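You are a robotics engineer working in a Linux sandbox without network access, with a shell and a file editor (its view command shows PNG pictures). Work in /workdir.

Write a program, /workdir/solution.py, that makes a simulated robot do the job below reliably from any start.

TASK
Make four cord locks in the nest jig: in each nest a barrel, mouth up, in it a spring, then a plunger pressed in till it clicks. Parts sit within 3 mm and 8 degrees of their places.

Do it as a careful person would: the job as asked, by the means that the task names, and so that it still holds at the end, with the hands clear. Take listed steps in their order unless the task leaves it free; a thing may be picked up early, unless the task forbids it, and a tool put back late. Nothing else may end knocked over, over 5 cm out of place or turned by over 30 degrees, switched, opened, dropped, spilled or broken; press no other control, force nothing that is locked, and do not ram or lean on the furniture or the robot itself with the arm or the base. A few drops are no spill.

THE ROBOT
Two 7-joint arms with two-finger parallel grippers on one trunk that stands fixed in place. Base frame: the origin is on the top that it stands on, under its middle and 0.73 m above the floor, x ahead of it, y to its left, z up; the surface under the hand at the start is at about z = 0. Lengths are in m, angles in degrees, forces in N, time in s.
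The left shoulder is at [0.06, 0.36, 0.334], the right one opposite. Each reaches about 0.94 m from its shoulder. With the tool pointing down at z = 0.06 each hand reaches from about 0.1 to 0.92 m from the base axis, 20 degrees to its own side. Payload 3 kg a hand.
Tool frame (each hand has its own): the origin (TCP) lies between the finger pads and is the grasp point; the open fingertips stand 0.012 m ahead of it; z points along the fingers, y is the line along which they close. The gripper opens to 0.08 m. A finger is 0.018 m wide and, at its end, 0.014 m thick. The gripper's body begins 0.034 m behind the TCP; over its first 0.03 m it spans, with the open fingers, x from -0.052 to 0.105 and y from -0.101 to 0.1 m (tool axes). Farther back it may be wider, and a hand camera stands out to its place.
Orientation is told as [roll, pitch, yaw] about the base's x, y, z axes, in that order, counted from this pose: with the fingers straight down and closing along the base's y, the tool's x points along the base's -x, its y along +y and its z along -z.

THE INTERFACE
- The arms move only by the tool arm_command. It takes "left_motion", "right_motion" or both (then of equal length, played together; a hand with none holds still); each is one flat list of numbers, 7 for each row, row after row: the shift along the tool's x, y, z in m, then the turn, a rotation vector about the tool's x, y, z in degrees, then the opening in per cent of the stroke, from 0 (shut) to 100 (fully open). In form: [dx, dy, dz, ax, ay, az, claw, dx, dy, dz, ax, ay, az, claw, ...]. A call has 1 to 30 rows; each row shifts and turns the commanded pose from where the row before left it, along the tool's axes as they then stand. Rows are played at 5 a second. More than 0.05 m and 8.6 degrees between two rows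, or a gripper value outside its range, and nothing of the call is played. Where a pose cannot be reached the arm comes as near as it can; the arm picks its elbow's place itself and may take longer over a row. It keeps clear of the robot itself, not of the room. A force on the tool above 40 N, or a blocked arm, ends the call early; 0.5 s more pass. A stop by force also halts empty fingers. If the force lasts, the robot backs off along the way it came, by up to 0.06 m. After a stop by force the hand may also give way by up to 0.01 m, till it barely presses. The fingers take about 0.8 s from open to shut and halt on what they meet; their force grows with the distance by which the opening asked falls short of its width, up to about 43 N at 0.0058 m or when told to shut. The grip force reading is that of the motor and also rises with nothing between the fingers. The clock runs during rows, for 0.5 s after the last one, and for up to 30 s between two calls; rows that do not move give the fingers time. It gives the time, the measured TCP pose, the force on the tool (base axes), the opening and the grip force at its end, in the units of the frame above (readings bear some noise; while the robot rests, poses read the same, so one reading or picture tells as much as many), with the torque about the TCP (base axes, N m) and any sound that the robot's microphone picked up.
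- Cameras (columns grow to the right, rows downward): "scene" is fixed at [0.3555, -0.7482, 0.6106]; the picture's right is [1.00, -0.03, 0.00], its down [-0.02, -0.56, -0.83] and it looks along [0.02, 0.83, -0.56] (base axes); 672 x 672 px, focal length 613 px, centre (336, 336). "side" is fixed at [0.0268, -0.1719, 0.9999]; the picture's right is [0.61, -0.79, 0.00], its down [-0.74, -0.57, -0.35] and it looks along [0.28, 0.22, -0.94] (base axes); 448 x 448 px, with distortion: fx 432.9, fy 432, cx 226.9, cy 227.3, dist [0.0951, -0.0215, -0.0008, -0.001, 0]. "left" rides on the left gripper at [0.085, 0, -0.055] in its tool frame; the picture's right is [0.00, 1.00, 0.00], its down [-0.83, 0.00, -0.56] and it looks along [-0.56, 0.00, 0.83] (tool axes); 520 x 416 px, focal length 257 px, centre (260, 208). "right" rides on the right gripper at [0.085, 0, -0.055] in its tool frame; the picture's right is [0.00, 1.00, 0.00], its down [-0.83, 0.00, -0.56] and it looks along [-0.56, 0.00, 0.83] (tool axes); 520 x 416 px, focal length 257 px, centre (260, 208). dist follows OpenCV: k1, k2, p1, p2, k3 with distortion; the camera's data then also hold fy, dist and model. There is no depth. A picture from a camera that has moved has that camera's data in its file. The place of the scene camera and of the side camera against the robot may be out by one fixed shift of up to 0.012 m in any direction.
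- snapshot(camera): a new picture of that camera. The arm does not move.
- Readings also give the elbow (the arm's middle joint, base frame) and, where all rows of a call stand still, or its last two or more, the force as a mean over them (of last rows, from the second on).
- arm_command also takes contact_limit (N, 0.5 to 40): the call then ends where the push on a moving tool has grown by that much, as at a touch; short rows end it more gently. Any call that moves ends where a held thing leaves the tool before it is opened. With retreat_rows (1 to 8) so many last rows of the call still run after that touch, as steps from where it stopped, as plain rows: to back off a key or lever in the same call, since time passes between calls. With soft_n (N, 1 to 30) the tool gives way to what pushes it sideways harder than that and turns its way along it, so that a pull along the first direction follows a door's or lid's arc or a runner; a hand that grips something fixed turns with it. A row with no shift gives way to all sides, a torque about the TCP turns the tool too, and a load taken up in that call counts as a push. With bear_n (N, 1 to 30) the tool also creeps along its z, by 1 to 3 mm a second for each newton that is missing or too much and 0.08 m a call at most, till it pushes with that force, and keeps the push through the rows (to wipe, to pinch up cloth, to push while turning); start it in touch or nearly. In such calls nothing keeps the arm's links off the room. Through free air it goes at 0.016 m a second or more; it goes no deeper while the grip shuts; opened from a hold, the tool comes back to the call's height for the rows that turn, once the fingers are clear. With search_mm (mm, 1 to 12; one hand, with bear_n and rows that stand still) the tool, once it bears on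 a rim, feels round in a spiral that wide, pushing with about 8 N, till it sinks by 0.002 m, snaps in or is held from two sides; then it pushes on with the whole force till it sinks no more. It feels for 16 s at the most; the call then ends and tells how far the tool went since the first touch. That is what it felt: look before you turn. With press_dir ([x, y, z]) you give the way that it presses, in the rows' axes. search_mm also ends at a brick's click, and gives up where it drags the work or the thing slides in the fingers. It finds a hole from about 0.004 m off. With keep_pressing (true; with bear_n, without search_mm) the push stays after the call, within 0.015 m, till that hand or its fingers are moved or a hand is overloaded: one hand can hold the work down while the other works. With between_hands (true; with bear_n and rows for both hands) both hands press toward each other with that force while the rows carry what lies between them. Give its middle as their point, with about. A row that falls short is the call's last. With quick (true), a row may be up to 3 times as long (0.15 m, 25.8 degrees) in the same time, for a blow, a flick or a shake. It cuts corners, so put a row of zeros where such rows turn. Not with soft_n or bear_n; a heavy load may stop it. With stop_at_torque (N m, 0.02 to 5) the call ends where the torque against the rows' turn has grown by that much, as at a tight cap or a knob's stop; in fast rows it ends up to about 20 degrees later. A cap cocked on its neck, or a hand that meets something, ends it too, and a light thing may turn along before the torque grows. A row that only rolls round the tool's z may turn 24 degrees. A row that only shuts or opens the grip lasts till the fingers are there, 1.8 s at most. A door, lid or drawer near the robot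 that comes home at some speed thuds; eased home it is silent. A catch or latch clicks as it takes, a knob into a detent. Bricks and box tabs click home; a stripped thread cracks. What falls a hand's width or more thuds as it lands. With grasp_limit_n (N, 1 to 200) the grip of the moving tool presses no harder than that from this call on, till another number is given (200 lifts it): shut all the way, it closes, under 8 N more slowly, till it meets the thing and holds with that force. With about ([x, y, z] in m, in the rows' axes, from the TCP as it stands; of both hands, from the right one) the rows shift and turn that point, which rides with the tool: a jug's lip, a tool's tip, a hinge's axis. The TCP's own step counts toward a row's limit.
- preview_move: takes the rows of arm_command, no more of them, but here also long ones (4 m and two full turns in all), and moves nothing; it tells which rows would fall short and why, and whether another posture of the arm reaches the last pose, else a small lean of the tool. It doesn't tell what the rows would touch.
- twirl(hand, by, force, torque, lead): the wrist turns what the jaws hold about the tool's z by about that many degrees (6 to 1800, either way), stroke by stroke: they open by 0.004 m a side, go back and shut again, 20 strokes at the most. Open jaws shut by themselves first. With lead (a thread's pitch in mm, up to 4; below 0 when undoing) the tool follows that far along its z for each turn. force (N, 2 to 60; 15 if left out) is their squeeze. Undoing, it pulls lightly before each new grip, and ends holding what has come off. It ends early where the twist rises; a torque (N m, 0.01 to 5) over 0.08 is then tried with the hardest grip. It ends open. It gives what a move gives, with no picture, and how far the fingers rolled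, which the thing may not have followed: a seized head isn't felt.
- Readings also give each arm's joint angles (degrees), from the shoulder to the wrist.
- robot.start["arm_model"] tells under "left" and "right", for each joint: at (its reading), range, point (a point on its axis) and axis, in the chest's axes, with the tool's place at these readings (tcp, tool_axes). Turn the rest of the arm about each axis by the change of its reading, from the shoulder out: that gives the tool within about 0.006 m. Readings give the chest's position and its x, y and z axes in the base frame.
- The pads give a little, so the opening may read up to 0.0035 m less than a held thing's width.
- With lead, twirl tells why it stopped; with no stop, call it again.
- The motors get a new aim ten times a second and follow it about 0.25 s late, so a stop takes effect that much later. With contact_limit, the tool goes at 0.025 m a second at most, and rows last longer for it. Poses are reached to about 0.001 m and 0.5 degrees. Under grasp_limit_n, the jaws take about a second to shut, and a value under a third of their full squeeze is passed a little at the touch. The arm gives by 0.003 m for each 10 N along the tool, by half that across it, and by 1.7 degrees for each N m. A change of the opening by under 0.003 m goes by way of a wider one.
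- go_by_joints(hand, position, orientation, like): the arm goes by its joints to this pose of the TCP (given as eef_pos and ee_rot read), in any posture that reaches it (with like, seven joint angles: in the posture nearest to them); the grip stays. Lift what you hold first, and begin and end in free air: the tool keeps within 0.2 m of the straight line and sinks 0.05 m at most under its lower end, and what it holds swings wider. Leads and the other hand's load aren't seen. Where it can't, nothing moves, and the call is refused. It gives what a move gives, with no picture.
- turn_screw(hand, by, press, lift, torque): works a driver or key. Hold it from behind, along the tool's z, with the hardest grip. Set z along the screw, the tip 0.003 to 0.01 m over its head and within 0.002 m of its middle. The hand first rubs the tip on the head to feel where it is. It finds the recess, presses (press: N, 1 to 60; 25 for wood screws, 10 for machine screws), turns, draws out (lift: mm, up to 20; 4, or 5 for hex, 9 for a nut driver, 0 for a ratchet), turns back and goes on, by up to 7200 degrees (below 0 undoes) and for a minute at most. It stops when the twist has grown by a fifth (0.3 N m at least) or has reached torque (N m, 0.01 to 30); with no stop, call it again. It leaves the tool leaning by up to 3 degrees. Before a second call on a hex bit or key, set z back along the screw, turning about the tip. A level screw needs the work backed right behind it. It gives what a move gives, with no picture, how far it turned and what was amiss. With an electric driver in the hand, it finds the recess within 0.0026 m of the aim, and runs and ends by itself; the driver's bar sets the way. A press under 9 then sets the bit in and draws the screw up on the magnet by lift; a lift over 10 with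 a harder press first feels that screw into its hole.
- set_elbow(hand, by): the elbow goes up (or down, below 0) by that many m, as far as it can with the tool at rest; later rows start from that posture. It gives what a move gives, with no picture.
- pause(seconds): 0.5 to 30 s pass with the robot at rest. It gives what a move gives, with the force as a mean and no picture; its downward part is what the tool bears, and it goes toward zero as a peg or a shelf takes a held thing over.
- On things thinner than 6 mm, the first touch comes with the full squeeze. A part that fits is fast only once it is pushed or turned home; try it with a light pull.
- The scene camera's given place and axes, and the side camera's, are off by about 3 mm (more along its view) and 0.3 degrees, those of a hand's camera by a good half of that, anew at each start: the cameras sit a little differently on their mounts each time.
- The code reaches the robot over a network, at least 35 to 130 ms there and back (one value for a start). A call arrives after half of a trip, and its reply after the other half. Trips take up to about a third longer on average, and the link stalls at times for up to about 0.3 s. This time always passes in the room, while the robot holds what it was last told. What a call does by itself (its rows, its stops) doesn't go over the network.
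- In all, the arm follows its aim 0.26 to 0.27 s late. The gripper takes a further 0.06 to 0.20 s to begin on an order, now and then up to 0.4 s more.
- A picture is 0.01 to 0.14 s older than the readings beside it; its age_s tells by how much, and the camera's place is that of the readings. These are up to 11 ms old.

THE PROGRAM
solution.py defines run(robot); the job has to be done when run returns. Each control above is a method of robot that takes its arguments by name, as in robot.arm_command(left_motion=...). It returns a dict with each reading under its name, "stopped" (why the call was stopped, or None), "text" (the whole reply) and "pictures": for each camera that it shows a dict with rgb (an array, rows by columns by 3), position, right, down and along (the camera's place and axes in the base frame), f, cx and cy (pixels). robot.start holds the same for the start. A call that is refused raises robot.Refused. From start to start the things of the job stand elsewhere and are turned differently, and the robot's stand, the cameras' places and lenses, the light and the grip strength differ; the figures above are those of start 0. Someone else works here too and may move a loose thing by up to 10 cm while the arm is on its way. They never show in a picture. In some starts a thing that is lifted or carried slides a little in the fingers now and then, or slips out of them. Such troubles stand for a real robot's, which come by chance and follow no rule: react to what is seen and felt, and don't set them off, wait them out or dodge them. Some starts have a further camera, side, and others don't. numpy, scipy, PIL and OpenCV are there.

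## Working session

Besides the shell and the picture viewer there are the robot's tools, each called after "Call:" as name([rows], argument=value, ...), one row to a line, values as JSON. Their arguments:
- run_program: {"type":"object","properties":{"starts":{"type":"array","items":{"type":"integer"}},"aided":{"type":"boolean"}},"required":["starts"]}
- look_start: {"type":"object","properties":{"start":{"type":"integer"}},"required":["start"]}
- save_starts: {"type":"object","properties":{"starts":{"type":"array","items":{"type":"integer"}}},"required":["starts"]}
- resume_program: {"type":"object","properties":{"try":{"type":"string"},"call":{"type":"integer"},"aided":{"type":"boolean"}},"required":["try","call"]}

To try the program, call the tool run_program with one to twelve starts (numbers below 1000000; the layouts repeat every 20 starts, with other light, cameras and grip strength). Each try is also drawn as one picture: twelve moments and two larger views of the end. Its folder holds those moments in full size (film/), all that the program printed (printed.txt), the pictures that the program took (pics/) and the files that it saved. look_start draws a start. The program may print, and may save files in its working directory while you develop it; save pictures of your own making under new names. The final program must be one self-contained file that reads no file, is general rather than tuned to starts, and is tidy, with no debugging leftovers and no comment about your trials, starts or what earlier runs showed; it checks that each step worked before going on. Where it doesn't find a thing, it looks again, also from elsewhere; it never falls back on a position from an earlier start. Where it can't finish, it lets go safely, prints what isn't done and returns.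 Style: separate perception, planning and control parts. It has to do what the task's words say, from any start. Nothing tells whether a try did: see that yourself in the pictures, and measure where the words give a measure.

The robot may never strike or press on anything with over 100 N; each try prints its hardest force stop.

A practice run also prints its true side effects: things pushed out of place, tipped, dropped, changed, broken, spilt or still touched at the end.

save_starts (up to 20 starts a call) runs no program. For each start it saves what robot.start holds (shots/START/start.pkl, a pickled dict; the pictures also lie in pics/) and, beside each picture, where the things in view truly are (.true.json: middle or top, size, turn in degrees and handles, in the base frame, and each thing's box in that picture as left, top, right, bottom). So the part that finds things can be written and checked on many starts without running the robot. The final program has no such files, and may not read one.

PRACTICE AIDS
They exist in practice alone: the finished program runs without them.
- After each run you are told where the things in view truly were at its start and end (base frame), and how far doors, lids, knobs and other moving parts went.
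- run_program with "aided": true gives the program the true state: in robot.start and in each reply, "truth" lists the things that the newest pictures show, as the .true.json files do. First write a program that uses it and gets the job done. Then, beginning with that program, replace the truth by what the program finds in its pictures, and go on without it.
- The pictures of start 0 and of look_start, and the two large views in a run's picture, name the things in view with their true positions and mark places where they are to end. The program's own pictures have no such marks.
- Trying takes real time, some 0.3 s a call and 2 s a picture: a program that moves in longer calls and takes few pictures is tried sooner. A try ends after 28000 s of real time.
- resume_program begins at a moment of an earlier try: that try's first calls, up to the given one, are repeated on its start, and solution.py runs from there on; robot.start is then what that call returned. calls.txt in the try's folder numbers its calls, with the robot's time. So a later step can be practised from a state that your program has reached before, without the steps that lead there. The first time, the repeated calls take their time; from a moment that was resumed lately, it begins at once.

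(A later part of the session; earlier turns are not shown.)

```bash
cd /workdir && cat src/23_grasp.py src/24_task.py src/30_arm.py
```

```text
# ---- Grips, and where to put things ---------------------------------------------------

GRIP_HEIGHTS = {BARREL: 0.011, SPRING: 0.0105, PLUNGER: 0.014}
PAD_DEPTH = 0.0035
JAW_PLAY = 0.008
LEANS = (0, 15, -15, 28, -24, 38, -29, 44, 49, -33, 54)
FINE_LEANS = (*LEANS, 3, -3, 6, -6, 10, -10, 21, -20, 34, -27)
PAD_PLACES = (0.0, 0.003, -0.003, 0.0055, -0.0055, 0.007, -0.007)


@dataclass(frozen=True, eq=False)
class Goal:
    """A point to put a part on, a level that the fingers must stay over, and the longest fall."""
    spot: np.ndarray
    rim: float
    fall: float
    nest: int | None = None


def nest_goal(scene, nest, shape):
    rim, fall = {BARREL: (JIG_TOP, 0.006), SPRING: (BARREL_TOP, 0.018),
                 PLUNGER: (BARREL_TOP, 0.0)}[shape]
    return Goal(seated(shape, scene.nests[nest]).at(0), rim, fall, nest)


def goal_under(part):
    foot = part.points[:, 2].min()
    return Goal(np.r_[part.centre[:2], foot], foot, 0.0)


def bench_goals(space, parts, near, count):
    """Free places on the bench, with much room round them."""
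    taken = np.any([footprint(part.points) for part in parts] + [footprint(0.12 * RING)], 0)
    room = np.minimum(space.reaches[..., 0], distance_to(taken) * CELL)
    grid = bench_grid(0.0).astype(float)
    worth = (np.minimum(room, 0.11) + 0.3 * np.minimum(space.reaches[..., 8], 0.15)
             - 0.06 * np.linalg.norm(grid - near, axis=2))
    worth[(room < 0.035) | (np.abs(grid[..., 0] - 0.34) > 0.2) | (np.abs(grid[..., 1]) > 0.42)] = -1
    goals = []
    while len(goals) < count and worth.max() > -1:
        spot = grid[np.unravel_index(worth.argmax(), worth.shape)]
        goals.append(Goal(spot, 0.0, 0.004))
        worth[np.linalg.norm(grid - spot, axis=2) < 0.15] = -1
    return goals


@dataclass(frozen=True)
class Grip:
    """The point of a part's axis that the pads take, its place across them, and the tool's angles."""
    height: float
    width: float
    pad_x: float
    lean: float
    yaws: tuple

    def poses(self, part):
        poses = [Pose.leaning(part.at(self.height), yaw, self.lean) for yaw in self.yaws]
        return [pose.shifted(-pose.R @ [self.pad_x, 0, FINGER_TIP - PAD_DEPTH]) for pose in poses]


@dataclass(frozen=True, eq=False)
class Transfer:
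    """A plan to take a part and put it down; held is the part in the tool's frame."""
    grip: Grip
    pick: Reach
    put: Reach
    held: Part
    goal: Goal
    cost: float


def grip_options(part, tilts, fine):
    """Grips that let a part be put down at one of the tilts: (cost, grip, lean at putting down)."""
    heading = np.degrees(np.arctan2(part.axis[1], part.axis[0]))
    across = GRIP_HEIGHTS[part.shape] - 0.001 * (part.tilt > 135), 2 * part.shape.radius
    if abs(part.axis[2]) > 0.999:
        yaws = tuple(range(0, 360, 5 if fine else 15))
        ways = [(*across, sense, yaws) for sense in ((1, -1) if part.tilt else (1,))]
    else:
        ways = [(*across, sense, (heading + 90 - 90 * sense,)) for sense in (1, -1)]
    if abs(part.tilt - 90) < 15 and tilts == [part.tilt]:
        ways.append((part.shape.height / 2, part.shape.height, 0, (heading + 90, heading - 90)))
    options = []
    for (height, width, sense, yaws), tilt, lean, pad_x, higher in itertools.product(
            ways, tilts, FINE_LEANS if fine else LEANS, PAD_PLACES,
            (0, 0.002) if fine and not part.tilt else (0,)):
        put_lean = lean - sense * (part.tilt - tilt)
        cost = (abs(lean) / 50 + abs(put_lean) / 50 + (pad_x / 0.005) ** 2
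                + abs(tilt - tilts[0]) / 6 + (sense == 0) + (higher > 0))
        if min(LEANS) <= put_lean <= max(LEANS):
            options.append((cost, Grip(height + higher, width, pad_x, lean, yaws), put_lean))
    return sorted(options, key=lambda option: option[0])


def put_poses(held, lean, goal, opening):
    """The tool's poses at which a held part can be let go onto a goal, and how far it then falls."""
    level = Pose.leaning(np.zeros(3), 0, lean)
    lowest, tips = (level.outward(x)[:, 2].min() for x in (held.points, finger_points(opening)))
    fall = max(goal.rim + 1.1 * FINGER_GAP - tips - (goal.spot[2] - lowest), 0)
    poses = [Pose.leaning(goal.spot + (fall - lowest) * UP, yaw, lean) for yaw in range(0, 360, 15)]
    return [pose.shifted(-pose.R @ held.centre * [1, 1, 0]) for pose in poses], fall


def plan_transfer(navigator, posture, part, goals, tilts, fine=False):
    """The cheapest way for an arm to bring a part to one of the goals; None if it has none."""
    @cache
    def picks(grip):
        opening = grip.width + JAW_PLAY
        poses = grip.poses(part)
        if poses[0].outward(finger_points(opening))[:, 2].min() < FINGER_GAP:
            return []
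        return navigator.reaches(poses, opening, skip=part)

    def cheapest(cost, grip, lean, goal):
        held = part.seen_from(picks(grip)[0].pose)
        poses, fall = put_poses(held, lean, goal, grip.width + JAW_PLAY)
        puts = navigator.reaches(poses, grip.width + JAW_PLAY, part) if fall <= goal.fall else []
        cost += fall / (goal.fall + 0.001)
        return min((Transfer(grip, pick, put, held, goal, cost + pick.cost + put.cost
                             + 0.1 * joint_travel(posture, pick.hover.posture)
                             + 0.3 * joint_travel(pick.hover.posture, put.hover.posture))
                    for pick in picks(grip) for put in puts), key=lambda plan: plan.cost, default=None)

    plans = (cheapest(*option, goal) for option in grip_options(part, tilts, fine)
             if picks(option[1]) for goal in goals)
    return min(itertools.islice(filter(None, plans), 12 if fine else 5),
               key=lambda plan: plan.cost, default=None)


# ---- The order of work, and the choice of arm -----------------------------------------

TRIMS = (0.0, 0.004, 0.008)
STANDING_TILTS, LYING_TILTS = [0, 5, 9, 13], [96, 103, 110]


class Planner:
    """Decides what is done next and how. Its methods give None where they find no way."""

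    def __init__(self, scene, arms):
        self.scene, self.arms = scene, arms
        self.space = cache(lambda trim: Space(scene.ground, scene.clutter, trim))

    def navigator(self, arm, trim=0.0):
        other, = (other for other in self.arms if other is not arm)
        return Navigator(arm.kinematics, other.kinematics, self.space(trim), self.scene.parts(), arm.mishaps)

    def part_in_the_way(self):
        return next((part for part in self.scene.loose if part.shape in ASSEMBLY and any(
            apart(part.centre, nest) < 0.02 and stage == 0
            for nest, stage in zip(self.scene.nests, self.scene.stages))), None)

    def likeliest(self, shape, trouble_spots):
        """The loose part that looks most like a shape; those that gave trouble come later."""
        def promise(part):
            return part.quality * 0.85 ** sum(apart(part.centre, spot) < 0.015 for spot in trouble_spots)

        return max((part for part in self.scene.loose if part.shape is shape), key=promise, default=None)

    def leg(self, arm, start, end):
        routes = (self.navigator(arm, trim).route(start, end, arm.width) for trim in TRIMS)
        return next(filter(None, routes), None)

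    def route(self, arm, end):
        """The stances of a way to an end: directly, or else back along the trail and by the park."""
        if direct := self.leg(arm, arm.stance, end):
            return direct
        park, back = park_stance(arm.kinematics), arm.trail[::-1]
        if onward := self.leg(arm, park, end):
            for count, stance in enumerate(back):
                if home := self.leg(arm, stance, park):
                    return back[1:count + 1] + home + onward
        return None

    def viewpoints(self, arms, spot, count, slant, taken, distances):
        """The arm that sees a spot best, with its viewpoints."""
        eyes = [view.eye.p for view in taken]
        options = [(arm, self.navigator(arm).viewpoints(spot, arm.posture, count, slant, eyes, distances))
                   for arm in arms]
        return min(options, key=lambda o: sum(reach.cost - 20 for reach in o[1]) + o[0].parked)

    def transfer(self, part, nest):
        """An arm and its plan to bring a part into a nest, or else a step nearer to that.

        A part that doesn't stand upright is turned and put on the bench first; so is one that can
        only be taken in a way in which it can't be fitted. With no nest, the bench is the aim.
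        """
        bench = bench_goals(self.space(0.0), self.scene.parts(but=part), part.centre, 3)
        if nest is not None and part.tilt == 0:
            aim = [nest_goal(self.scene, nest, part.shape)], [0]
        else:
            aim = bench, STANDING_TILTS if part.tilt < 115 else LYING_TILTS
        for trim, (goals, tilts) in itertools.product(TRIMS, (aim, (bench, [part.tilt]))):
            options = [(arm, plan) for arm in self.arms if (plan := plan_transfer(
                self.navigator(arm, trim), arm.posture, part, goals, tilts, fine=trim > 0))]
            if options:
                return min(options, key=lambda o: o[1].cost + 0.6 * o[0].parked)
        return None

    def way_to_bench(self, arm):
        """A reach and a goal at which an arm can put its load down as it now hangs."""
        lean, opening = arm.aim.roll_pitch_yaw()[1], arm.width + JAW_PLAY
        options = []
        for rank, goal in enumerate(bench_goals(self.space(0.0), self.scene.parts(), arm.aim.p, 9)):
            poses, _ = put_poses(arm.load, lean, goal, opening)
            options += [(reach.cost + 0.3 * (rank + joint_travel(arm.posture, reach.hover.posture)),
                         reach, goal) for reach in self.navigator(arm).reaches(poses, opening)]
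        return min(options, key=lambda option: option[0])[1:] if options else None

    def fingertip_press(self, nest):
        """An arm and its reach to just over a plunger's cap, with shut fingers."""
        spot = seated(PLUNGER, self.scene.nests[nest]).at(PLUNGER.height + FINGER_TIP + 0.005)
        poses = [Pose.leaning(spot, yaw, 0) for yaw in range(0, 360, 15)]
        return min(((arm, reach) for arm in self.arms for reach in self.navigator(arm).reaches(poses, 0.0)),
                   key=lambda o: o[1].cost + 0.6 * o[0].parked, default=None)


# ======================================================================================
# Control
# ======================================================================================

class Setback(Exception):
    """A step did not work out; it is tried again in another way."""


class Surprise(Setback):
    """Things are not as they were last seen; the job goes on after a new survey."""


class Refusal(Setback):
    """A move could not be begun; the arm stands as it stood."""


class Slip(Surprise):
    """A part fell out of the fingers."""


class Arm:
    """One arm with its gripper and camera: sends the commands and keeps the readings.

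    aim is the commanded pose, trail lists the stances taken in free air, and load is the part
    held, in the tool's frame.
    """

    def __init__(self, robot, side):
        self.robot, self.side = robot, side
        chest = Pose(np.array(robot.start["chest position"]), np.array(robot.start["chest axes"]).T)
        self.kinematics = Kinematics(robot.start["arm_model"][side], chest)
        self.camera = Camera()
        self.trail, self.mishaps = [], Mishaps()
        self.load, self.parked, self.heard_click = None, False, False
        self._read(robot.start)
        self._stay()
        self.opening = min(self.width, STROKE)

    @property
    def pose(self):
        return self.reading.shifted(self.camera.error[0])

    @property
    def stance(self):
        return self.trail[-1]

    def _read(self, reply):
        self.reading = Pose.from_reading(reply[f"{self.side}_eef_pos"], reply[f"{self.side}_ee_rot"])
        self.posture = np.radians(reply[f"{self.side}_joint angles"])
        self.width = reply[f"{self.side}_gripper_width"]
        self.heard_click |= bool(re.search(r"^heard.*(snap|click)", reply["text"], re.MULTILINE))

    def _stay(self):
        self.aim = self.pose
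        self.trail.append(Stance(self.pose, self.posture))

    def _send(self, control, **arguments):
        try:
            reply = control(**arguments)
        except self.robot.Refused as refusal:
            raise Refusal(f"a move was refused ({refusal})") from None
        self._read(reply)
        return reply

    def _play(self, rows, **options):
        motion = [float(x) for row in rows for x in (*row, 100 * self.opening / STROKE)]
        return self._send(self.robot.arm_command, **{f"{self.side}_motion": motion}, **options)

    def _check(self, reply):
        if self.load and (self.width < 0.005 or "left the tool" in (reply["stopped"] or "")):
            lost = self.load
            self.let_go()
            raise Slip(f"the {lost.shape.name} slipped out of the fingers")
        if reply["stopped"]:
            raise Surprise(f"a move ended early ({reply['stopped']})")
        if "out of reach" in reply["text"]:
            raise Setback("a pose was out of reach")

    @contextmanager
    def attempt(self, pose):
        """Lays the blame for a setback on a pose, so that the next plan avoids it."""
        try:
            yield
        except Setback as setback:
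            if not isinstance(setback, Slip):
                self.mishaps.poses.append(pose)
            raise

    def swing(self, stance):
        """Goes to a stance by the joints."""
        swing = self.stance.posture, stance.posture
        try:
            reply = self._send(self.robot.go_by_joints, hand=self.side,
                               position=(stance.pose.p - self.camera.error[0]).tolist(),
                               orientation=stance.pose.roll_pitch_yaw().tolist(),
                               like=np.degrees(stance.posture).tolist())
        except Refusal:
            self.mishaps.swings.append(swing)
            raise
        self.parked = False
        if reply["stopped"]:
            self.mishaps.swings.append(swing)
            self._stay()
        else:
            self.aim = stance.pose
            self.trail.append(stance)
        self._check(reply)

    def slide(self, pose, step=0.02, touch=None):
        """Goes to a pose in a straight line; tells whether a touch of that force ended the move."""
        start, shift = self.aim, pose.p - self.aim.p
        turn = Rotation.from_matrix(start.R.T @ pose.R).as_rotvec()
        count = max(np.linalg.norm(shift) / step, np.degrees(np.linalg.norm(turn)) / 8)
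        count = int(np.clip(np.ceil(count), 1, 30))
        axes = [start.R @ Rotation.from_rotvec(turn * i / count).as_matrix() for i in range(count)]
        rows = [[*(shift @ R / count), *np.degrees(turn / count)] for R in axes]
        reply = self._play(rows, **({"contact_limit": touch} if touch else {}))
        if touch and "as much as was asked" in (reply["stopped"] or ""):
            done = (self.pose.p - start.p) @ shift / max(shift @ shift, 1e-12)
            self.aim = Pose(start.p + np.clip(done, 0, 1) * shift, pose.R)
            return True
        self.aim = self.pose if reply["stopped"] or "out of reach" in reply["text"] else pose
        self._check(reply)
        return False

    def settle(self, pose, tolerance):
        """Nudges the tool until it reads the given position."""
        for _ in range(6):
            miss = pose.p - self.pose.p
            if np.linalg.norm(miss) > 0.008:
                raise Setback("the hand did not get where it should")
            if np.linalg.norm(miss) < tolerance:
                break
            self.slide(self.aim.shifted(0.75 * miss))

    def retreat(self):
        """Slides back into free air."""
        if np.linalg.norm(self.stance.pose.p - self.aim.p) > 0.001:
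            self.slide(self.stance.pose, 0.012)

    def grip(self, opening, squeeze=None):
        self.opening = min(opening, STROKE)
        self._play([np.zeros(6)], **({"grasp_limit_n": squeeze} if squeeze else {}))

    def let_go(self):
        self.load = None
        self.grip(self.width + JAW_PLAY)

    def look(self, low_things=()):
        picture = self.robot.snapshot(camera=self.side)["pictures"][self.side]
        return View(picture, self.camera, self.reading, self.width, low_things)
```

```bash
cd /workdir && cat src/31_job.py src/14_close.py; cat dev/spy.py
```

```text
SQUEEZES = {BARREL: 20, SPRING: 9, PLUNGER: 30}
HARMLESS_SAG = {BARREL: 0.004, SPRING: 0.0026, PLUNGER: 0.0021}
PRESSES = (8, 18)
MOST_SURVEYS, MOST_STEPS = 10, 60
SEARCH_SPOTS = box_corners((0.18, 0.4), (-0.33, -0.11, 0.11, 0.33), (0.0,))


class Job:
    """Carries the job out, one arm at a time, and checks each step."""

    def __init__(self, robot):
        self.arms = [Arm(robot, side) for side in ("right", "left")]
        self.scene = self.planner = self.way_back = None
        self.stages = [0] * len(NEST_OFFSETS)
        self.trouble_spots = []
        self.surveys = self.vain_surveys = self.regrips = 0

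    # ---- Moving and looking ----

    def travel(self, arm, stance):
        """Brings an arm to a stance, with the other one parked; a refused route is planned anew."""
        for other in self.arms:
            if other is not arm:
                self.park(other)
        with arm.attempt(stance.pose):
            for _ in range(3):
                route = self.planner.route(arm, stance) if self.planner else [stance]
                if not route:
                    break
                with suppress(Refusal):
                    for stop in route:
                        arm.swing(stop)
                    return
            raise Refusal("there is no clear way")

    def park(self, arm):
        if not arm.parked:
            self.travel(arm, park_stance(arm.kinematics))
            arm.parked = True

    def look(self, arm):
        return arm.look(self.scene.ground.hulls)

    def look_at(self, spot, count, slant, arms=None, taken=(), distances=VIEW_DISTANCES):
        """Views of a spot from different sides; a viewpoint that can't be reached is replaced."""
        views = []
        for _ in range(3):
            arm, reaches = self.planner.viewpoints(
                arms or self.arms, spot, count - len(views), slant, [*taken, *views], distances)
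            with suppress(Refusal):
                for reach in reaches:
                    self.travel(arm, reach.hover)
                    views.append(self.look(arm))
                break
        return views

    def adopt(self, ground, views, loose):
        """Makes these findings the ones to plan with."""
        self.scene = Scene(ground, None, loose, self.stages)
        self.scene.clutter = map_clutter(views, self.scene.parts())
        self.planner = Planner(self.scene, self.arms)

    def overview(self):
        views = []
        for arm in self.arms:
            self.park(arm)
        for arm in self.arms:
            arm.grip(0.04)
            for stance in survey_stances(arm.kinematics):
                with suppress(Refusal):
                    arm.swing(stance)
                    views.append(arm.look())
            arm.swing(park_stance(arm.kinematics))
            arm.parked = True
            learn_bench_colour(arm.camera, views)
        return views

    def survey(self):
        """Finds the jig, what is in it, the loose parts and the clutter."""
        self.surveys += 1
        views = self.overview()
        jig = find_jig(views)
        if jig is None:
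            raise Surprise("the jig was not found")
        ground = Ground(jig, find_flats(views))
        self.adopt(ground, [view.knowing(ground) for view in views], [])
        middle = jig.nests().mean(0)
        close = [view for arm in self.arms[::-1] for view in self.look_at(middle, 4, 14, [arm])]
        jig, misfit = calibrate(close, jig) if close else (jig, np.inf)
        if misfit > 0.4:
            raise Surprise("the jig does not look as it should from near")
        ground = Ground(jig, find_flats(views))
        views = [view.knowing(ground) for view in views + close]
        self.take_stock(views[-len(close):], ground)
        bench = Scene(ground, self.scene.clutter, [], self.stages)
        self.adopt(ground, views, find_parts(views, bench))
        self.vain_surveys += 1
        if self.vain_surveys > 1:
            self.adopt(ground, views, find_parts(views + self.search(), bench))

    def search(self):
        """Further views of the bench, at another slant each time."""
        slant = (34, 14, 54)[self.vain_surveys % 3]
        return [view for spot in sorted(SEARCH_SPOTS, key=lambda spot: spot[1])
                for view in self.look_at(spot, 2, slant, distances=VIEW_DISTANCES[1:])]

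    def take_stock(self, views, ground):
        """Brings the nests' stages in line with what the views show."""
        for index, nest in enumerate(ground.jig.nests()):
            count, stage = count_by_vote(views, nest), self.stages[index]
            if count not in (None, min(stage, UNPRESSED)) and (stage or barrel_is_upright(views, nest, ground)):
                self.stages[index] = count

    def examine(self, guess):
        """Looks at a part from near; gives its place and attitude, and the views."""
        views = self.look_at(guess.centre, 2, 34) or self.no_way(f"look at the {guess.shape.name}")
        part = identify(views, guess, self.scene)
        if part.tilt or part.shape is not guess.shape or part.quality < SURE_QUALITY[part.shape]:
            views += self.look_at(part.centre, 2, 54, taken=views)
            part = identify(views, guess, self.scene)
        if part.quality < SURE_QUALITY[part.shape]:
            raise Surprise(f"the {guess.shape.name} is not where it was seen")
        self.scene.loose[self.scene.loose.index(guess)] = part
        return part, views

    def confirm(self, arm, nest, stage):
        """Checks that a nest shows the parts of a stage, if need be from further sides."""
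        spot, count = self.scene.nests[nest], min(stage, UNPRESSED)
        if (count_in_nest(self.look(arm), spot) != count
                and count_by_vote(self.look_at(spot + 0.01 * UP, 3, 14), spot) != count):
            raise Surprise(f"the {ASSEMBLY[count - 1].name} does not sit in its place")
        self.stages[nest] = stage
        self.vain_surveys = self.regrips = 0
        self.forget_mishaps()

    def forget_mishaps(self):
        for arm in self.arms:
            arm.mishaps = Mishaps()

    def no_way(self, deed):
        self.forget_mishaps()
        raise Surprise(f"no way was found to {deed}")

    # ---- Handling parts ----

    def pinpoint(self, arm, part, views):
        """Looks at a part once more, with the camera of the hand that is about to take it."""
        view = self.look(arm)
        seen = relocate([view], part, self.scene)
        if seen.quality < 0 or (seen.convincing and apart(seen.centre, part.centre) > 0.004):
            raise Surprise(f"the {part.shape.name} is no longer where it was")
        own = [view] * bool(seen.convincing) + [other for other in views if other.camera is arm.camera]
        return relocate(own or views, part, self.scene)

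    def pick_up(self, arm, plan, part, views):
        arm.grip(plan.grip.width + JAW_PLAY)
        self.travel(arm, plan.pick.hover)
        with arm.attempt(plan.pick.pose):
            seen = self.pinpoint(arm, part, views)
            pose = plan.pick.pose.shifted((seen.centre - part.centre) * [1, 1, 0])
            if arm.slide(pose.shifted(0.001 * unit(arm.aim.p - pose.p)), 0.01, touch=5):
                raise Surprise("the hand touched something on its way")
            arm.settle(pose, 0.001)
            arm.grip(0.0, SQUEEZES[part.shape])
            if not -0.004 < arm.width - plan.grip.width < 0.0015:
                arm.grip(max(arm.width, plan.grip.width) + JAW_PLAY)
                raise Surprise(f"the fingers did not close on the {part.shape.name}")
        load = seen.seen_from(arm.pose)
        arm.load = replace(load, centre=load.centre * [1, 0, 1])
        self.way_back = plan.pick, goal_under(seen)
        self.scene.loose.remove(part)
        arm.retreat()

    def line_up(self, arm, reach, goal):
        """Brings the load to just over a goal; gives the way that is left, and the load's sag."""
        self.travel(arm, reach.hover)
        views = [self.look(arm)]
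        if goal.nest is not None and not self.regrips and count_in_nest(
                views[0], self.scene.nests[goal.nest], arm.load) not in (None, self.stages[goal.nest]):
            self.regrips += 1
            raise Surprise("the nest does not look as it was left")
        load = arm.load.carried_by(reach.pose)
        rise = max(goal.rim - load.points[:, 2].min(), 0) + 0.005
        over = reach.pose.shifted(np.r_[(goal.spot - load.centre)[:2], rise])
        with arm.attempt(reach.pose):
            arm.slide(over.shifted(0.001 * UP), 0.012)
            arm.settle(over, 0.0008)
        return rise, sag(views + [self.look(arm)], arm.load)

    def put_on_bench(self, arm, reach, goal):
        rise, slid = self.line_up(arm, reach, goal)
        if arm.slide(arm.aim.shifted((np.clip(slid, -0.001, 0.004) - rise) * UP), 0.003, touch=3):
            arm.slide(arm.aim.shifted(0.001 * UP))
        self.scene.loose.append(arm.load.carried_by(arm.pose))
        arm.let_go()
        arm.retreat()

    def fit(self, arm, reach, goal):
        """Puts the load into its nest, and presses it home if it is a plunger."""
        shape = arm.load.shape
        rise, slid = self.line_up(arm, reach, goal)
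        if abs(slid) > HARMLESS_SAG[shape] and self.regrips < 2:
            self.regrips += 1
            raise Setback(f"the {shape.name} has slid in the fingers")
        arm.heard_click = False
        touched = arm.slide(arm.aim.shifted(-rise * UP), touch=3)
        if touched and not arm.heard_click and arm.pose.p[2] - reach.pose.p[2] > 0.003 + max(slid, 0):
            arm.mishaps.poses.append(reach.pose)
            raise Surprise(f"the {shape.name} did not go in")
        if shape is PLUNGER:
            self.press(arm, 0.006)
        arm.let_go()
        arm.retreat()
        self.confirm(arm, goal.nest, self.stages[goal.nest] + 1 + (shape is PLUNGER and arm.heard_click))

    def press(self, arm, depth):
        """Presses down, first lightly and then harder, until a click is heard."""
        for force in PRESSES:
            if not arm.heard_click:
                arm.slide(arm.aim.shifted(-depth * UP), 0.002, touch=force)

    def press_with_fingertips(self, nest):
        arm, reach = self.planner.fingertip_press(nest) or self.no_way("press the plunger")
        arm.grip(0.0, SQUEEZES[PLUNGER])
        self.travel(arm, reach.hover)
        arm.heard_click = False
        arm.slide(reach.pose, 0.01, touch=3)
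        self.press(arm, 0.012)
        if not arm.heard_click:
            raise Surprise("the plunger did not click")
        arm.retreat()
        self.confirm(arm, nest, FINISHED)

    def handle(self, guess, nest):
        """Brings a part into a nest, or one step nearer to it."""
        self.trouble_spots.append(guess.centre)
        part, views = self.examine(guess)
        if part.shape is guess.shape:
            arm, plan = self.planner.transfer(part, nest) or self.no_way(f"take the {part.shape.name}")
            self.pick_up(arm, plan, part, views)
            put = self.put_on_bench if plan.goal.nest is None else self.fit
            put(arm, plan.put, plan.goal)
        self.trouble_spots.pop()

    # ---- The job as a whole ----

    def step(self):
        """Does the next thing: all barrels, then all springs, then the plungers. False if none is left."""
        if stray := self.planner.part_in_the_way():
            self.handle(stray, None)
            return True
        for stage, nest in sorted((stage, nest) for nest, stage in enumerate(self.stages) if stage < FINISHED):
            if stage == UNPRESSED:
                self.press_with_fingertips(nest)
                return True
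            if part := self.planner.likeliest(ASSEMBLY[stage], self.trouble_spots):
                self.handle(part, nest)
                return True
            if self.vain_surveys < 3:
                raise Surprise(f"a {ASSEMBLY[stage].name} is missing")
        return self.final_look()

    def final_look(self):
        """Tells whether the nests turn out to need more work."""
        before = list(self.stages)
        self.take_stock(self.look_at(self.scene.nests.mean(0), 3, 14), self.scene.ground)
        return self.stages != before

    def free_hand(self, arm):
        """Gets a hand out into free air, and anything that it holds safely down."""
        for attempt in range(4):
            with suppress(Setback):
                arm.retreat()
                if arm.load:
                    way = self.planner.way_to_bench(arm) if attempt < 3 else None
                    self.put_on_bench(arm, *(way or self.way_back))
                return
        with suppress(Setback):
            if arm.load:
                arm.slide(arm.aim.shifted(-arm.aim.p[2] * UP), 0.003, touch=3)
            arm.let_go()
            arm.retreat()

    def work(self):
        stale = True
        for _ in range(MOST_STEPS):
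            try:
                if stale and self.surveys == MOST_SURVEYS:
                    return
                if stale:
                    self.survey()
                    stale = False
                if not self.step():
                    return
            except Setback as setback:
                print(f"Setback: {setback}.")
                stale |= isinstance(setback, Surprise)
                for arm in self.arms:
                    self.free_hand(arm)

    def run(self):
        for arm in self.arms:
            with suppress(Setback):
                arm.slide(arm.aim.shifted(max(0, 0.33 - arm.aim.p[2]) * UP))
                arm.slide(park_stance(arm.kinematics).pose, step=0.045)
            with suppress(Setback):
                arm.swing(park_stance(arm.kinematics))
            arm.parked = True
        self.work()
        for arm in self.arms:
            with suppress(Setback):
                self.park(arm)
        lacks = ("no barrel", "no spring", "no plunger", "a plunger that has not clicked")
        undone = [f"nest {nest + 1} has {lacks[stage]}" for nest, stage in enumerate(self.stages)
                  if stage < FINISHED]
        print("Not done: " + "; ".join(undone) + "." if undone else "All four cord locks are made.")


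def run(robot):
    Job(robot).run()


# ---- Close looks ----------------------------------------------------------------------

ASSEMBLY = (BARREL, SPRING, PLUNGER)
SEATS = {BARREL: NEST_FLOOR, SPRING: 0.0105, PLUNGER: 0.024}
BARREL_TOP = NEST_FLOOR + BARREL.height
# A nest's stage is the number of parts in it, and one more once the plunger has clicked.
UNPRESSED, FINISHED = 3, 4
SURE_QUALITY = {BARREL: 1.0, SPRING: 0.27, PLUNGER: 0.8, THUMB_NUT: 0.5}


def seated(shape, nest):
    return Part.standing(shape, np.r_[nest[:2], SEATS[shape]])


@dataclass
class Scene:
    """All that is known of the bench."""
    ground: Ground
    clutter: np.ndarray
    loose: list
    stages: list

    @property
    def nests(self):
        return self.ground.jig.nests()

    def parts(self, but=None):
        fitted = [seated(shape, nest) for nest, stage in zip(self.nests, self.stages)
                  for shape in ASSEMBLY[:stage]]
        return [part for part in self.loose if part is not but] + fitted


def identify(views, guess, scene):
    """The kind, place and attitude of the part that close views show near a guess."""
    matcher = Matcher(views, guess.centre, scene.ground, scene.parts(but=guess))
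    centre = matcher.place(guess, 0.012).centre
    if guess.shape is SPRING:
        rests = [matcher.best([SPRING], SPRING_AXES, centre)]
    else:
        rests = [matcher.best([BARREL, PLUNGER], RESTING_AXES, centre),
                 matcher.best([THUMB_NUT], [UP], centre)]
    rest = matcher.place(max(rests, key=lambda part: part.score), 0.002)
    if abs(rest.axis[2]) < 0.5:
        rest = matcher.refine(rest)
    free = matcher.refine(matcher.best([rest.shape], [rest.axis] + SLANTED_AXES, rest.centre, 0.004))
    return free if free.score > 1.1 * rest.score and angle_between(free.axis, rest.axis) > 18 else rest


def relocate(views, part, scene):
    return Matcher(views, part.centre, scene.ground, scene.parts(but=part)).place(part, 0.005)


def count_in_nest(view, nest, load=None):
    """How many parts a view shows in a nest; None if it has no good sight of that."""
    barrel, spring, plunger = (seated(shape, nest) for shape in ASSEMBLY)
    top = barrel.at(BARREL.height)
    slant = angle_between(unit(view.eye.p - top), UP)
    outline = view.stencil([barrel.centre + 0.9 * (barrel.points - barrel.centre)])
    hidden = ~view.clear | view.stencil(load.carried_by(view.tool).hulls if load else [], grow=4)
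    if (slant > 44 or view.pixel_size(top) > 0.001 or hidden[outline].any()
            or sample(~hidden, view.project(barrel.points[None])).min() < 1):
        return None
    grey, mouth = view.grey, view.stencil([top + 0.8 * BORE_RADIUS * RING])
    body = grey[outline & ~view.stencil([top + BORE_RADIUS * RING], grow=1)]
    steel = np.percentile(sample(grey, view.project(nest + 0.021 * RING[None])), 75)
    if np.percentile(grey[mouth], 10) > 0.65 * np.median(body):
        patch = Patch(view, plunger.centre, view.clear, [nest])
        if np.median(body) < 0.43 * steel and patch.outline_quality(plunger) > 0.45:
            return 3
        return 0
    if np.percentile(body, 75) > 0.43 * steel:
        return 0
    # The barrel has some play, so the darkest of several places is taken to miss its bright rim.
    coils = np.argwhere(mouth & view.stencil(spring.hulls))[:, ::-1]
    shifts = view.project(top + 0.001 * RING) - view.project(top)
    shine = sample(grey, coils + shifts[:, None]).mean(1).min() / np.median(body) - 0.38
    if abs(shine) < 0.014 * (slant - 29):
        return None
    return 2 if shine > 0 else 1


def count_by_vote(views, nest):
    counts = [count for view in views if (count := count_in_nest(view, nest)) is not None]
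    return max(counts, key=counts.count, default=None)


def barrel_is_upright(views, nest, ground):
    matcher = Matcher(views, seated(BARREL, nest).centre, ground)
    return matcher.best([BARREL], RESTING_AXES + SLANTED_AXES, reach=0.002).tilt == 0


def sag(views, load):
    """How far a held part seems to have slid toward the fingertips, seen against several backgrounds."""
    view = views[-1]
    part = load.carried_by(view.tool)
    patches = [Patch(replace(view, picture={**view.picture, "rgb": other.picture["rgb"]}),
                     part.centre, view.clear) for other in views]
    patch = patches[-1]
    if load.shape is SPRING:
        lines = np.min([other.thin_lines for other in patches], 0)
        usual = np.median(lines[sample(view.stencil(part.hulls), patch.pixels) > 0]) + 1e-3
        terms = [(np.clip(2 * lines / usual - 1, -1, 0.7) * patch.usable, np.max(patch.covers(part), 0))]
    else:
        terms = zip(np.mean([other.edges for other in patches], 0), drawn_edges(patch.covers(part)))
    drops = np.linspace(-0.007, 0.007, 57)
    pixels = view.project(part.centre + drops[None, :, None] * view.tool.R[:, 2]) - patch.corner
    return drops[sample(correlate(terms), pixels).argmax()]


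# ---- development wrapper ----
import pickle as _pk, time as _tm
_out = open('out.txt', 'w')
def print(*a):
    _out.write(' '.join(map(str, a)) + '\n'); _out.flush()
    if str(a[0]).startswith(('Not done', 'All four')): __import__('builtins').print(str(a[0])[:110])
class _Spy:
    def __init__(s, robot):
        s._r = robot; s.Refused = robot.Refused; s.start = robot.start; s.n = 0; s.last = robot.start
        s.f = open('shots.pkl', 'wb'); s.truth = robot.start.get('truth'); s.k = 0
        _pk.dump({k: v for k, v in robot.start.items() if k != 'pictures'}, open('start.pkl', 'wb'))
    def __getattr__(s, name):
        def call(**k):
            try:
                r = getattr(s._r, name)(**k)
            except s.Refused as e:
                print('   .', name, 'REFUSED', str(e)[:200], {a: np.round(b, 3).tolist() for a, b in k.items() if a in ('position', 'orientation', 'like')}); raise
            s.n += 1
            if name == 'snapshot':
                c = k['camera']; s.truth = r.get('truth')
                p = dict(r['pictures'][c]); p['rgb'] = cv2.imencode('.png', p['rgb'])[1]
                _pk.dump(dict(n=s.n, side=c, pic=p, truth=r.get('truth'), last={a: b for a, b in s.last.items() if a.startswith(('left_', 'right_'))}), s.f); s.f.flush()
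                print('   .', s.n, 'shot', s.k, c); s.k += 1
            elif 'time' in r:
                s.last = r
                h = k.get('hand') or ('left' if 'left_motion' in k else 'right')
                m = np.reshape(k.get(h + '_motion', [0] * 7), (-1, 7))
                extra = [l[:150] for l in r['text'].split('\n') if not l.startswith(('time', 'left_', 'right_', 'chest', 'head', 'left joints', 'right joints'))]
                what = 'J %s' % np.round(np.array(r[h + '_joint angles']) - k['like']).astype(int) if name == 'go_by_joints' else '%d x %s' % (len(m), (m[:, :3].sum(0) * 1000).round(1))
                print('   .', s.n, 't%.0f' % r['time'], h[0], what, {a: b for a, b in k.items() if a in ('contact_limit', 'grasp_limit_n', 'bear_n', 'search_mm')} or '', '->', np.round(np.array(r[h + '_eef_pos']) * 1000, 1).tolist(), r[h + '_ee_rot'], 'F', r[h + '_wrist_force'], 'w', round(r[h + '_gripper_width'] * 1000, 1), extra or '')
            return r
        return call
def _wrap(owner, name, after):
    f = getattr(owner, name) if owner else globals()[name]
    def g(*a, **k):
        r = f(*a, **k); after(r, *a); return r
    if owner: setattr(owner, name, g)
    else: globals()[name] = g
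def _P(p): return '%s %s %s tilt %.0f q %.2f' % (p.shape.name, p.centre.round(4).tolist(), p.axis.round(3).tolist(), p.tilt, p.quality)
def _adopt(r, job, ground, views, loose):
    if not loose: return
    jig = ground.jig
    print('JIG', [[float(x) for x in (jig.x, jig.y, jig.yaw, 0)], [[a.camera.error.tolist(), [float(x) for x in a.camera.bench_hue], float(a.camera.bench_grey)] for a in job.arms], {k: v.tolist() for k, v in ground.flats.items()}])
    for p in loose: print('found', _P(p))
    print('LOCKS', [min(3, int(x)) for x in job.stages])
    _pk.dump(dict(jig=(jig.x, jig.y, jig.yaw), flats=ground.flats, H=job.scene.clutter, F=[(f.shape.name, f.centre, f.axis) for f in job.scene.parts()]), open('world%d.pkl' % job.surveys, 'wb'))
_wrap(Job, 'adopt', _adopt)
_wrap(None, 'calibrate', lambda r, *a: print('misfit', round(r[1], 3)))
_wrap(None, 'identify', lambda r, v, *a: print('identify', len(v), _P(r)))
_wrap(None, 'relocate', lambda r, v, p, *a: print('relocate', len(v), ((r.centre - p.centre) * 1000).round(1), round(r.quality, 2)))
_wrap(None, 'sag', lambda r, v, l: print('sag', l.shape.name, round(r * 1000, 1)))
_wrap(None, 'count_in_nest', lambda r, v, n, l=None: print('   count', r, n[:2].round(3), 'load' if l else ''))
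_wrap(Job, 'confirm', lambda r, job, *a: print('LOCKS', [min(3, int(x)) for x in job.stages]))
_wrap(Planner, 'transfer', lambda r, s, p, n: print('plan', r and (r[0].side, 'lean', r[1].grip.lean, r[1].grip.pad_x, 'put', r[1].put.pose.roll_pitch_yaw().round().tolist(), r[1].goal.spot.round(3).tolist(), r[1].goal.nest, round(float(r[1].cost), 1))))
_retreat, _let = Arm.retreat, Arm.let_go
def _r2(arm):
    if arm.load is not None and getattr(arm, '_told', None) is not arm.load:
        arm._told = h = arm.load; print('HELD', h.shape.name, h.centre.round(5).tolist(), h.axis.round(4).tolist())
    _retreat(arm)
def _l2(arm): print('RELEASE' if arm.width > .005 else 'EMPTY'); _let(arm)
Arm.retreat, Arm.let_go = _r2, _l2
_run = run
def run(robot):
    np.set_printoptions(suppress=True, precision=4, linewidth=200)
    t = _tm.time(); c = _tm.process_time()
    try:
        _run(_Spy(robot))
    except Exception:
        import traceback; print(traceback.format_exc()); raise
    print('real', round(_tm.time() - t), 'cpu', round(_tm.process_time() - c))
```

```bash
cd /workdir && cat src/10_view.py src/11_jig.py
```

```text
# ======================================================================================
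# Perception
# ======================================================================================

BENCH_X, BENCH_Y = (-0.05, 0.75), (-0.62, 0.58)
CELL = 0.002
GRID_SHAPE = tuple(round((b - a) / CELL) for a, b in (BENCH_X, BENCH_Y))


def bench_grid(z, cell=CELL):
    """Points of a level grid over the bench: rows run along x, columns along y."""
    xs, ys = (np.arange(round((b - a) / cell)) * cell + a for a, b in (BENCH_X, BENCH_Y))
    return np.stack(np.broadcast_arrays(xs[:, None], ys, z), -1).astype(np.float32)


def cells_of(points):
    """The points' indices in an array over the bench's grid."""
    cells = np.round((np.asarray(points)[..., :2] - [BENCH_X[0], BENCH_Y[0]]) / CELL).astype(int)
    return tuple(np.clip(cells[..., k], 0, GRID_SHAPE[k] - 1) for k in (0, 1))


def footprint(corners):
    """The cells of the bench's grid under a convex thing."""
    cells = (corners[:, 1::-1] - [BENCH_Y[0], BENCH_X[0]]) / CELL
    outline = cv2.convexHull(np.int32(cells * 16))
    return cv2.fillConvexPoly(np.zeros(GRID_SHAPE, np.uint8), outline, 1, shift=4) > 0


def disc(radius):
    size = 2 * int(round(radius)) + 1
    return cv2.getStructuringElement(cv2.MORPH_ELLIPSE, (size, size))


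def blur(image, sigma):
    return cv2.GaussianBlur(image.astype(np.float32), (0, 0), sigma)


def distance_to(mask):
    return cv2.distanceTransform(np.uint8(~mask), cv2.DIST_L2, 5).clip(0, 1e4)


def sample(image, pixels):
    """Values of an image at a two-dimensional array of (column, row) pairs; 0 outside it."""
    return cv2.remap(np.ascontiguousarray(image, np.float32), np.float32(pixels), None,
                     cv2.INTER_LINEAR)


@dataclass
class Camera:
    """What is learnt about a hand's camera.

    The rows of error are the offset of the arm's readings (base axes), and the shift and the
    turn of the camera on its mount (camera axes).
    """
    error: np.ndarray = field(default_factory=lambda: np.zeros((3, 3)))
    bench_hue: np.ndarray = field(default_factory=lambda: np.zeros(2))
    bench_grey: float = 160.0


@dataclass(frozen=True, eq=False)
class View:
    """A picture of a hand's camera, with the tool's state and the low things known to be there."""
    picture: dict
    camera: Camera
    reading: Pose
    opening: float
    low_things: tuple = ()

    @property
    def tool(self):
        return self.reading.shifted(self.camera.error[0])

    @cached_property
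    def stated(self):
        axes = np.column_stack([self.picture[name] for name in ("right", "down", "along")])
        return Pose(np.array(self.picture["position"]), axes)

    @property
    def eye(self):
        offset, shift, turn = self.camera.error
        return Pose(self.stated.outward(shift) + offset, self.stated.R @ cv2.Rodrigues(turn)[0])

    @property
    def focal(self):
        return self.picture["f"]

    @cached_property
    def middle(self):
        return np.array([self.picture["cx"], self.picture["cy"]]) - 0.5

    def knowing(self, ground):
        return replace(self, low_things=ground.hulls)

    def project(self, points):
        local = self.eye.inward(points)
        pixels = local[..., :2] * (self.focal / np.maximum(local[..., 2:], 1e-3)) + self.middle
        return np.clip(pixels, -5000, 5000)

    def on_level(self, pixels, z):
        """The points at height z that show at these pixels."""
        eye, flat = self.eye, (pixels - self.middle) / self.focal
        rays = np.column_stack([flat, np.ones(len(flat))]) @ eye.R.T
        return eye.p + rays * (z - eye.p[2]) / np.minimum(rays[:, 2:], -1e-3)

    def pixel_size(self, point):
        return np.linalg.norm(point - self.stated.p) / self.focal

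    def span(self, width):
        """About how many pixels a width on the bench spans; always an odd number."""
        return int(width * self.focal / (self.stated.p[2] - 0.015)) | 1

    def stencil(self, hulls, grow=0):
        """The pixels covered by convex things, each given by its corners."""
        mask = np.zeros(self.picture["rgb"].shape[:2], np.uint8)
        for corners in hulls:
            if self.eye.inward(corners)[:, 2].max() > 0.02:
                outline = cv2.convexHull(self.project(corners).round().astype(np.int32))
                cv2.fillConvexPoly(mask, outline, 1)
        return cv2.dilate(mask, disc(grow)) > 0

    def look_up(self, image, points, mask=None):
        """Values of an image at a two-dimensional array of points; NaN where they are not seen."""
        pixels = self.project(points)
        values = sample(image, pixels)
        values[sample(self.clear if mask is None else mask, pixels) < 0.99] = np.nan
        return values

    @cached_property
    def clear(self):
        """Where the own fingers do not block the picture."""
        fingers = [self.tool.outward(hull) for hull in finger_hulls(self.opening)]
        return ~self.stencil(fingers, grow=3 if self.camera.error.any() else 9)

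    @cached_property
    def bare(self):
        """Where the bench's own colour shows, lit or in shade, which is a little warmer."""
        shade = np.clip(np.log(self.camera.bench_grey / (self.grey + 1)), -0.2, 0.6)
        coldness, level = blur(self.coldness + 0.11 * shade, 0.8), 0.0
        plain = (coldness > -0.14) & (self.hue[..., 1] < 0.15)
        for _ in range(4):
            bare = plain & (coldness < level + 0.05)
            share, total = (cv2.blur(np.float32(x), (71, 71)) for x in (bare, bare * coldness))
            level = np.maximum(total, 0) / (share + 0.1)
        return cv2.morphologyEx(np.uint8(bare), cv2.MORPH_OPEN, disc(2)) > 0

    def large_things(self, fringe=0.0):
        """Where things much wider than any part show, less a fringe of that width."""
        cores = distance_to(self.bare | self.stencil(self.low_things)) > self.span(0.03)
        return distance_to(cores) <= self.span(0.03 - fringe) + 1

    @cached_property
    def unobstructed(self):
        """Where a part could show; it may stand in front of a large thing's fringe."""
        return self.clear & ~self.large_things(fringe=0.018)

    @property
    def grey(self):
        return blur(self.picture["rgb"], 0.5).mean(2)

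    @cached_property
    def raw_hue(self):
        """Log ratios of blue to green and of red to green, which shade hardly changes."""
        red, green, blue = cv2.split(np.log(blur(self.picture["rgb"], 0.8) + 4))
        return cv2.merge([blue - green, red - green])

    @property
    def hue(self):
        return self.raw_hue - np.float32(self.camera.bench_hue)

    @property
    def coldness(self):
        """How much nearer to grey than the bench each pixel is; wood and the tray lie below 0."""
        return self.hue @ np.float32([1, -0.5])

    @property
    def tone(self):
        """Log brightness, lowered where the colour is neutral: black plastic has a sheen."""
        red = blur(self.picture["rgb"][..., 0], 0.6)
        return np.log(red + 4) - 2 * np.clip(self.hue[..., 0], 0, 0.2)

    def hollows(self, image, width):
        """How far an image lies below its surroundings, in spots narrower than width."""
        window = np.ones((self.span(width),) * 2)
        return cv2.morphologyEx(cv2.medianBlur(image, 5), cv2.MORPH_CLOSE, window) - image

    @cached_property
    def darkness(self):
        return self.hollows(self.tone, 0.046)

    @property
    def plastic(self):
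        """Evidence of black plastic, from -1 to 1."""
        return np.clip((self.darkness - 0.8) / 0.35, -1, 1)

    @property
    def bore(self):
        """Evidence of a barrel's bore, from -1 to 1."""
        return np.clip((self.darkness - 1.9) / 0.5, -1, 1)

    @cached_property
    def wire(self):
        """Evidence of bright steel wire, from -1 to 1."""
        cold = self.hollows(-self.coldness, 0.02)
        dim = self.hollows(np.log(blur(self.picture["rgb"][..., 2], 1.0) + 4), 0.03)
        return np.clip(np.minimum((cold - 0.085) / 0.06, (0.5 - dim) / 0.15), -1, 1)


def median_of_views(layers, least=1):
    """The median over views, leaving out NaN; 0 where fewer than least views see a point."""
    layers = np.stack(layers, -1)
    layers.sort(-1)
    count = np.isfinite(layers).sum(-1)
    lower, upper = (np.take_along_axis(layers, index[..., None], -1)[..., 0]
                    for index in (np.maximum(count - 1, 0) // 2, count // 2))
    return np.where(count >= least, (lower + upper) / 2, np.float32(0))


def learn_bench_colour(camera, views):
    """Takes the prevailing colour of the ground in front of the robot for the bench's."""
    ground = bench_grid(0.0, 0.01)
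    ground = ground[None, (np.abs(ground[..., 0] - 0.24) < 0.16) & (np.abs(ground[..., 1]) < 0.3)]
    colours = [view.look_up(np.dstack([view.raw_hue, view.grey]), ground)[0]
               for view in views if view.camera is camera]
    *camera.bench_hue, camera.bench_grey = np.nanmedian(np.vstack(colours), 0)


def views_of(spot, views, most=5):
    """The nearest views that show a spot."""
    around = spot + 0.012 * circle(8)[None]
    showing = [view for view in views if sample(view.unobstructed, view.project(around)).mean() > 0.7]
    return sorted(showing, key=lambda view: view.pixel_size(spot))[:most]


# ---- The jig, and the cameras' mounting errors ----------------------------------------

JIG_TOP, JIG_FLANGE_TOP, NEST_FLOOR = 0.017, 0.011, 0.008
JIG_HALF_WIDTH, JIG_HALF_LENGTH, JIG_FLANGE_END = 0.029, 0.0925, 0.117
NEST_RADIUS = 0.0133
NEST_OFFSETS = 0.045 * (np.arange(4) - 1.5)


@dataclass(frozen=True)
class Jig:
    x: float
    y: float
    yaw: float

    @property
    def frame(self):
        turn = Rotation.from_euler("z", self.yaw, degrees=True).as_matrix()
        return Pose(np.array([self.x, self.y, 0.0]), turn)

    def nests(self, z=JIG_TOP):
        return self.frame.outward([[0, offset, z] for offset in NEST_OFFSETS])

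    def hulls(self):
        sides = (-JIG_HALF_WIDTH, JIG_HALF_WIDTH)
        return [self.frame.outward(box_corners(sides, (-end, end), (0, top)))
                for end, top in ((JIG_FLANGE_END, JIG_FLANGE_TOP), (JIG_HALF_LENGTH, JIG_TOP))]


def find_jig(views):
    """The grey block with four pits in a row, to within a few mm; None if there is none."""
    cell = 0.003
    grid = bench_grid(JIG_TOP, cell)
    steel = median_of_views([v.look_up(np.clip(v.hue[..., 0] / 0.15, 0, 1), grid) for v in views], 2)
    light = median_of_views([v.look_up(np.log(v.grey + 4), grid) for v in views])
    pits = np.clip(cv2.morphologyEx(light, cv2.MORPH_CLOSE, disc(0.018 / cell)) - light, 0, 0.3) / 0.3
    reach = np.arange(-42, 43) * cell
    around = np.stack(np.broadcast_arrays(reach[:, None], reach, 0), -1)

    def contrast(image, inside, outside):
        return cv2.filter2D(image, -1, np.float32(inside / inside.sum() - outside / outside.sum()))

    best, jig = 0.2, None
    for yaw in range(-90, 90, 3):
        across, along, _ = np.abs(Jig(0, 0, yaw).frame.inward(around)).transpose(2, 0, 1)
        off_nest = np.hypot(across, np.abs(along[..., None] - NEST_OFFSETS).min(-1)) - NEST_RADIUS
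        off_block = np.maximum(across - JIG_HALF_WIDTH, along - JIG_FLANGE_END)
        score = (np.maximum(contrast(steel, off_block < 0, np.abs(off_block - 0.006) < 0.005), 0)
                 * contrast(pits, off_nest < 0, (off_nest > 0) & (off_block < -0.005)))
        if score.max() > best:
            best = score.max()
            jig = Jig(*grid[np.unravel_index(score.argmax(), score.shape)][:2].tolist(), yaw)
    return jig


def peak_places(profiles):
    """The place of each profile's maximum, to a fraction of a sample."""
    picks = np.clip(profiles.argmax(1), 1, profiles.shape[1] - 2)
    before, at, after = (profiles[np.arange(len(picks)), picks + d] for d in (-1, 0, 1))
    bend = np.minimum(before - 2 * at + after, -1e-9)
    return picks + np.clip(0.5 * (before - after) / bend, -1, 1)


def rim_pixels(view, centre, radius, window):
    """Pixels on the edge of a level, round hole that is darker than its rim."""
    step, spokes = 0.0002, circle(40)
    radii = radius + np.arange(-window, window, step)
    profiles = view.look_up(view.grey, centre + spokes[:, None] * radii[:, None])
    slopes = ndimage.gaussian_filter1d(np.nan_to_num(profiles), 0.5 * view.pixel_size(centre) / step,
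                                       axis=1, order=1)
    found = radii[0] + step * peak_places(slopes)
    return view.project(centre + spokes * found[:, None])[np.isfinite(profiles).all(1)]


def calibrate(views, jig):
    """Fits the cameras' errors and the jig's place to the nests' rims in close views.

    Returns the jig and the median misfit in pixels.
    """
    cameras = list({id(view.camera): view.camera for view in views}.values())
    usual = np.tile(np.repeat([0.001, 0.0002, 0.002, np.radians(0.2)], [2, 1, 3, 3]), len(cameras))

    def misfits(values):
        for camera, error in zip(cameras, values[3:].reshape(-1, 3, 3)):
            camera.error = error.copy()
        nests = Jig(*values[:3]).nests()
        errors = [np.tile(0.1 * values[3:] / usual, 50)]
        for view, pixels in zip(views, rims):
            off = np.linalg.norm(view.on_level(pixels, JIG_TOP)[:, None] - nests, axis=2).min(1)
            errors.append((off - NEST_RADIUS) / view.pixel_size(jig.frame.p))
        return np.concatenate(errors)

    best = np.r_[jig.x, jig.y, jig.yaw, np.ravel([camera.error for camera in cameras])]
    for window in (0.007, 0.004, 0.002):
        rims = [np.vstack([rim_pixels(view, nest, NEST_RADIUS, window) for nest in jig.nests()])
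                for view in views]
        best = least_squares(misfits, best, loss="cauchy", f_scale=150 * window,
                             x_scale=np.r_[0.001, 0.001, 1.0, usual]).x
        jig = Jig(*best[:3])
        left = np.median(np.abs(misfits(best)))
    return jig, left
```

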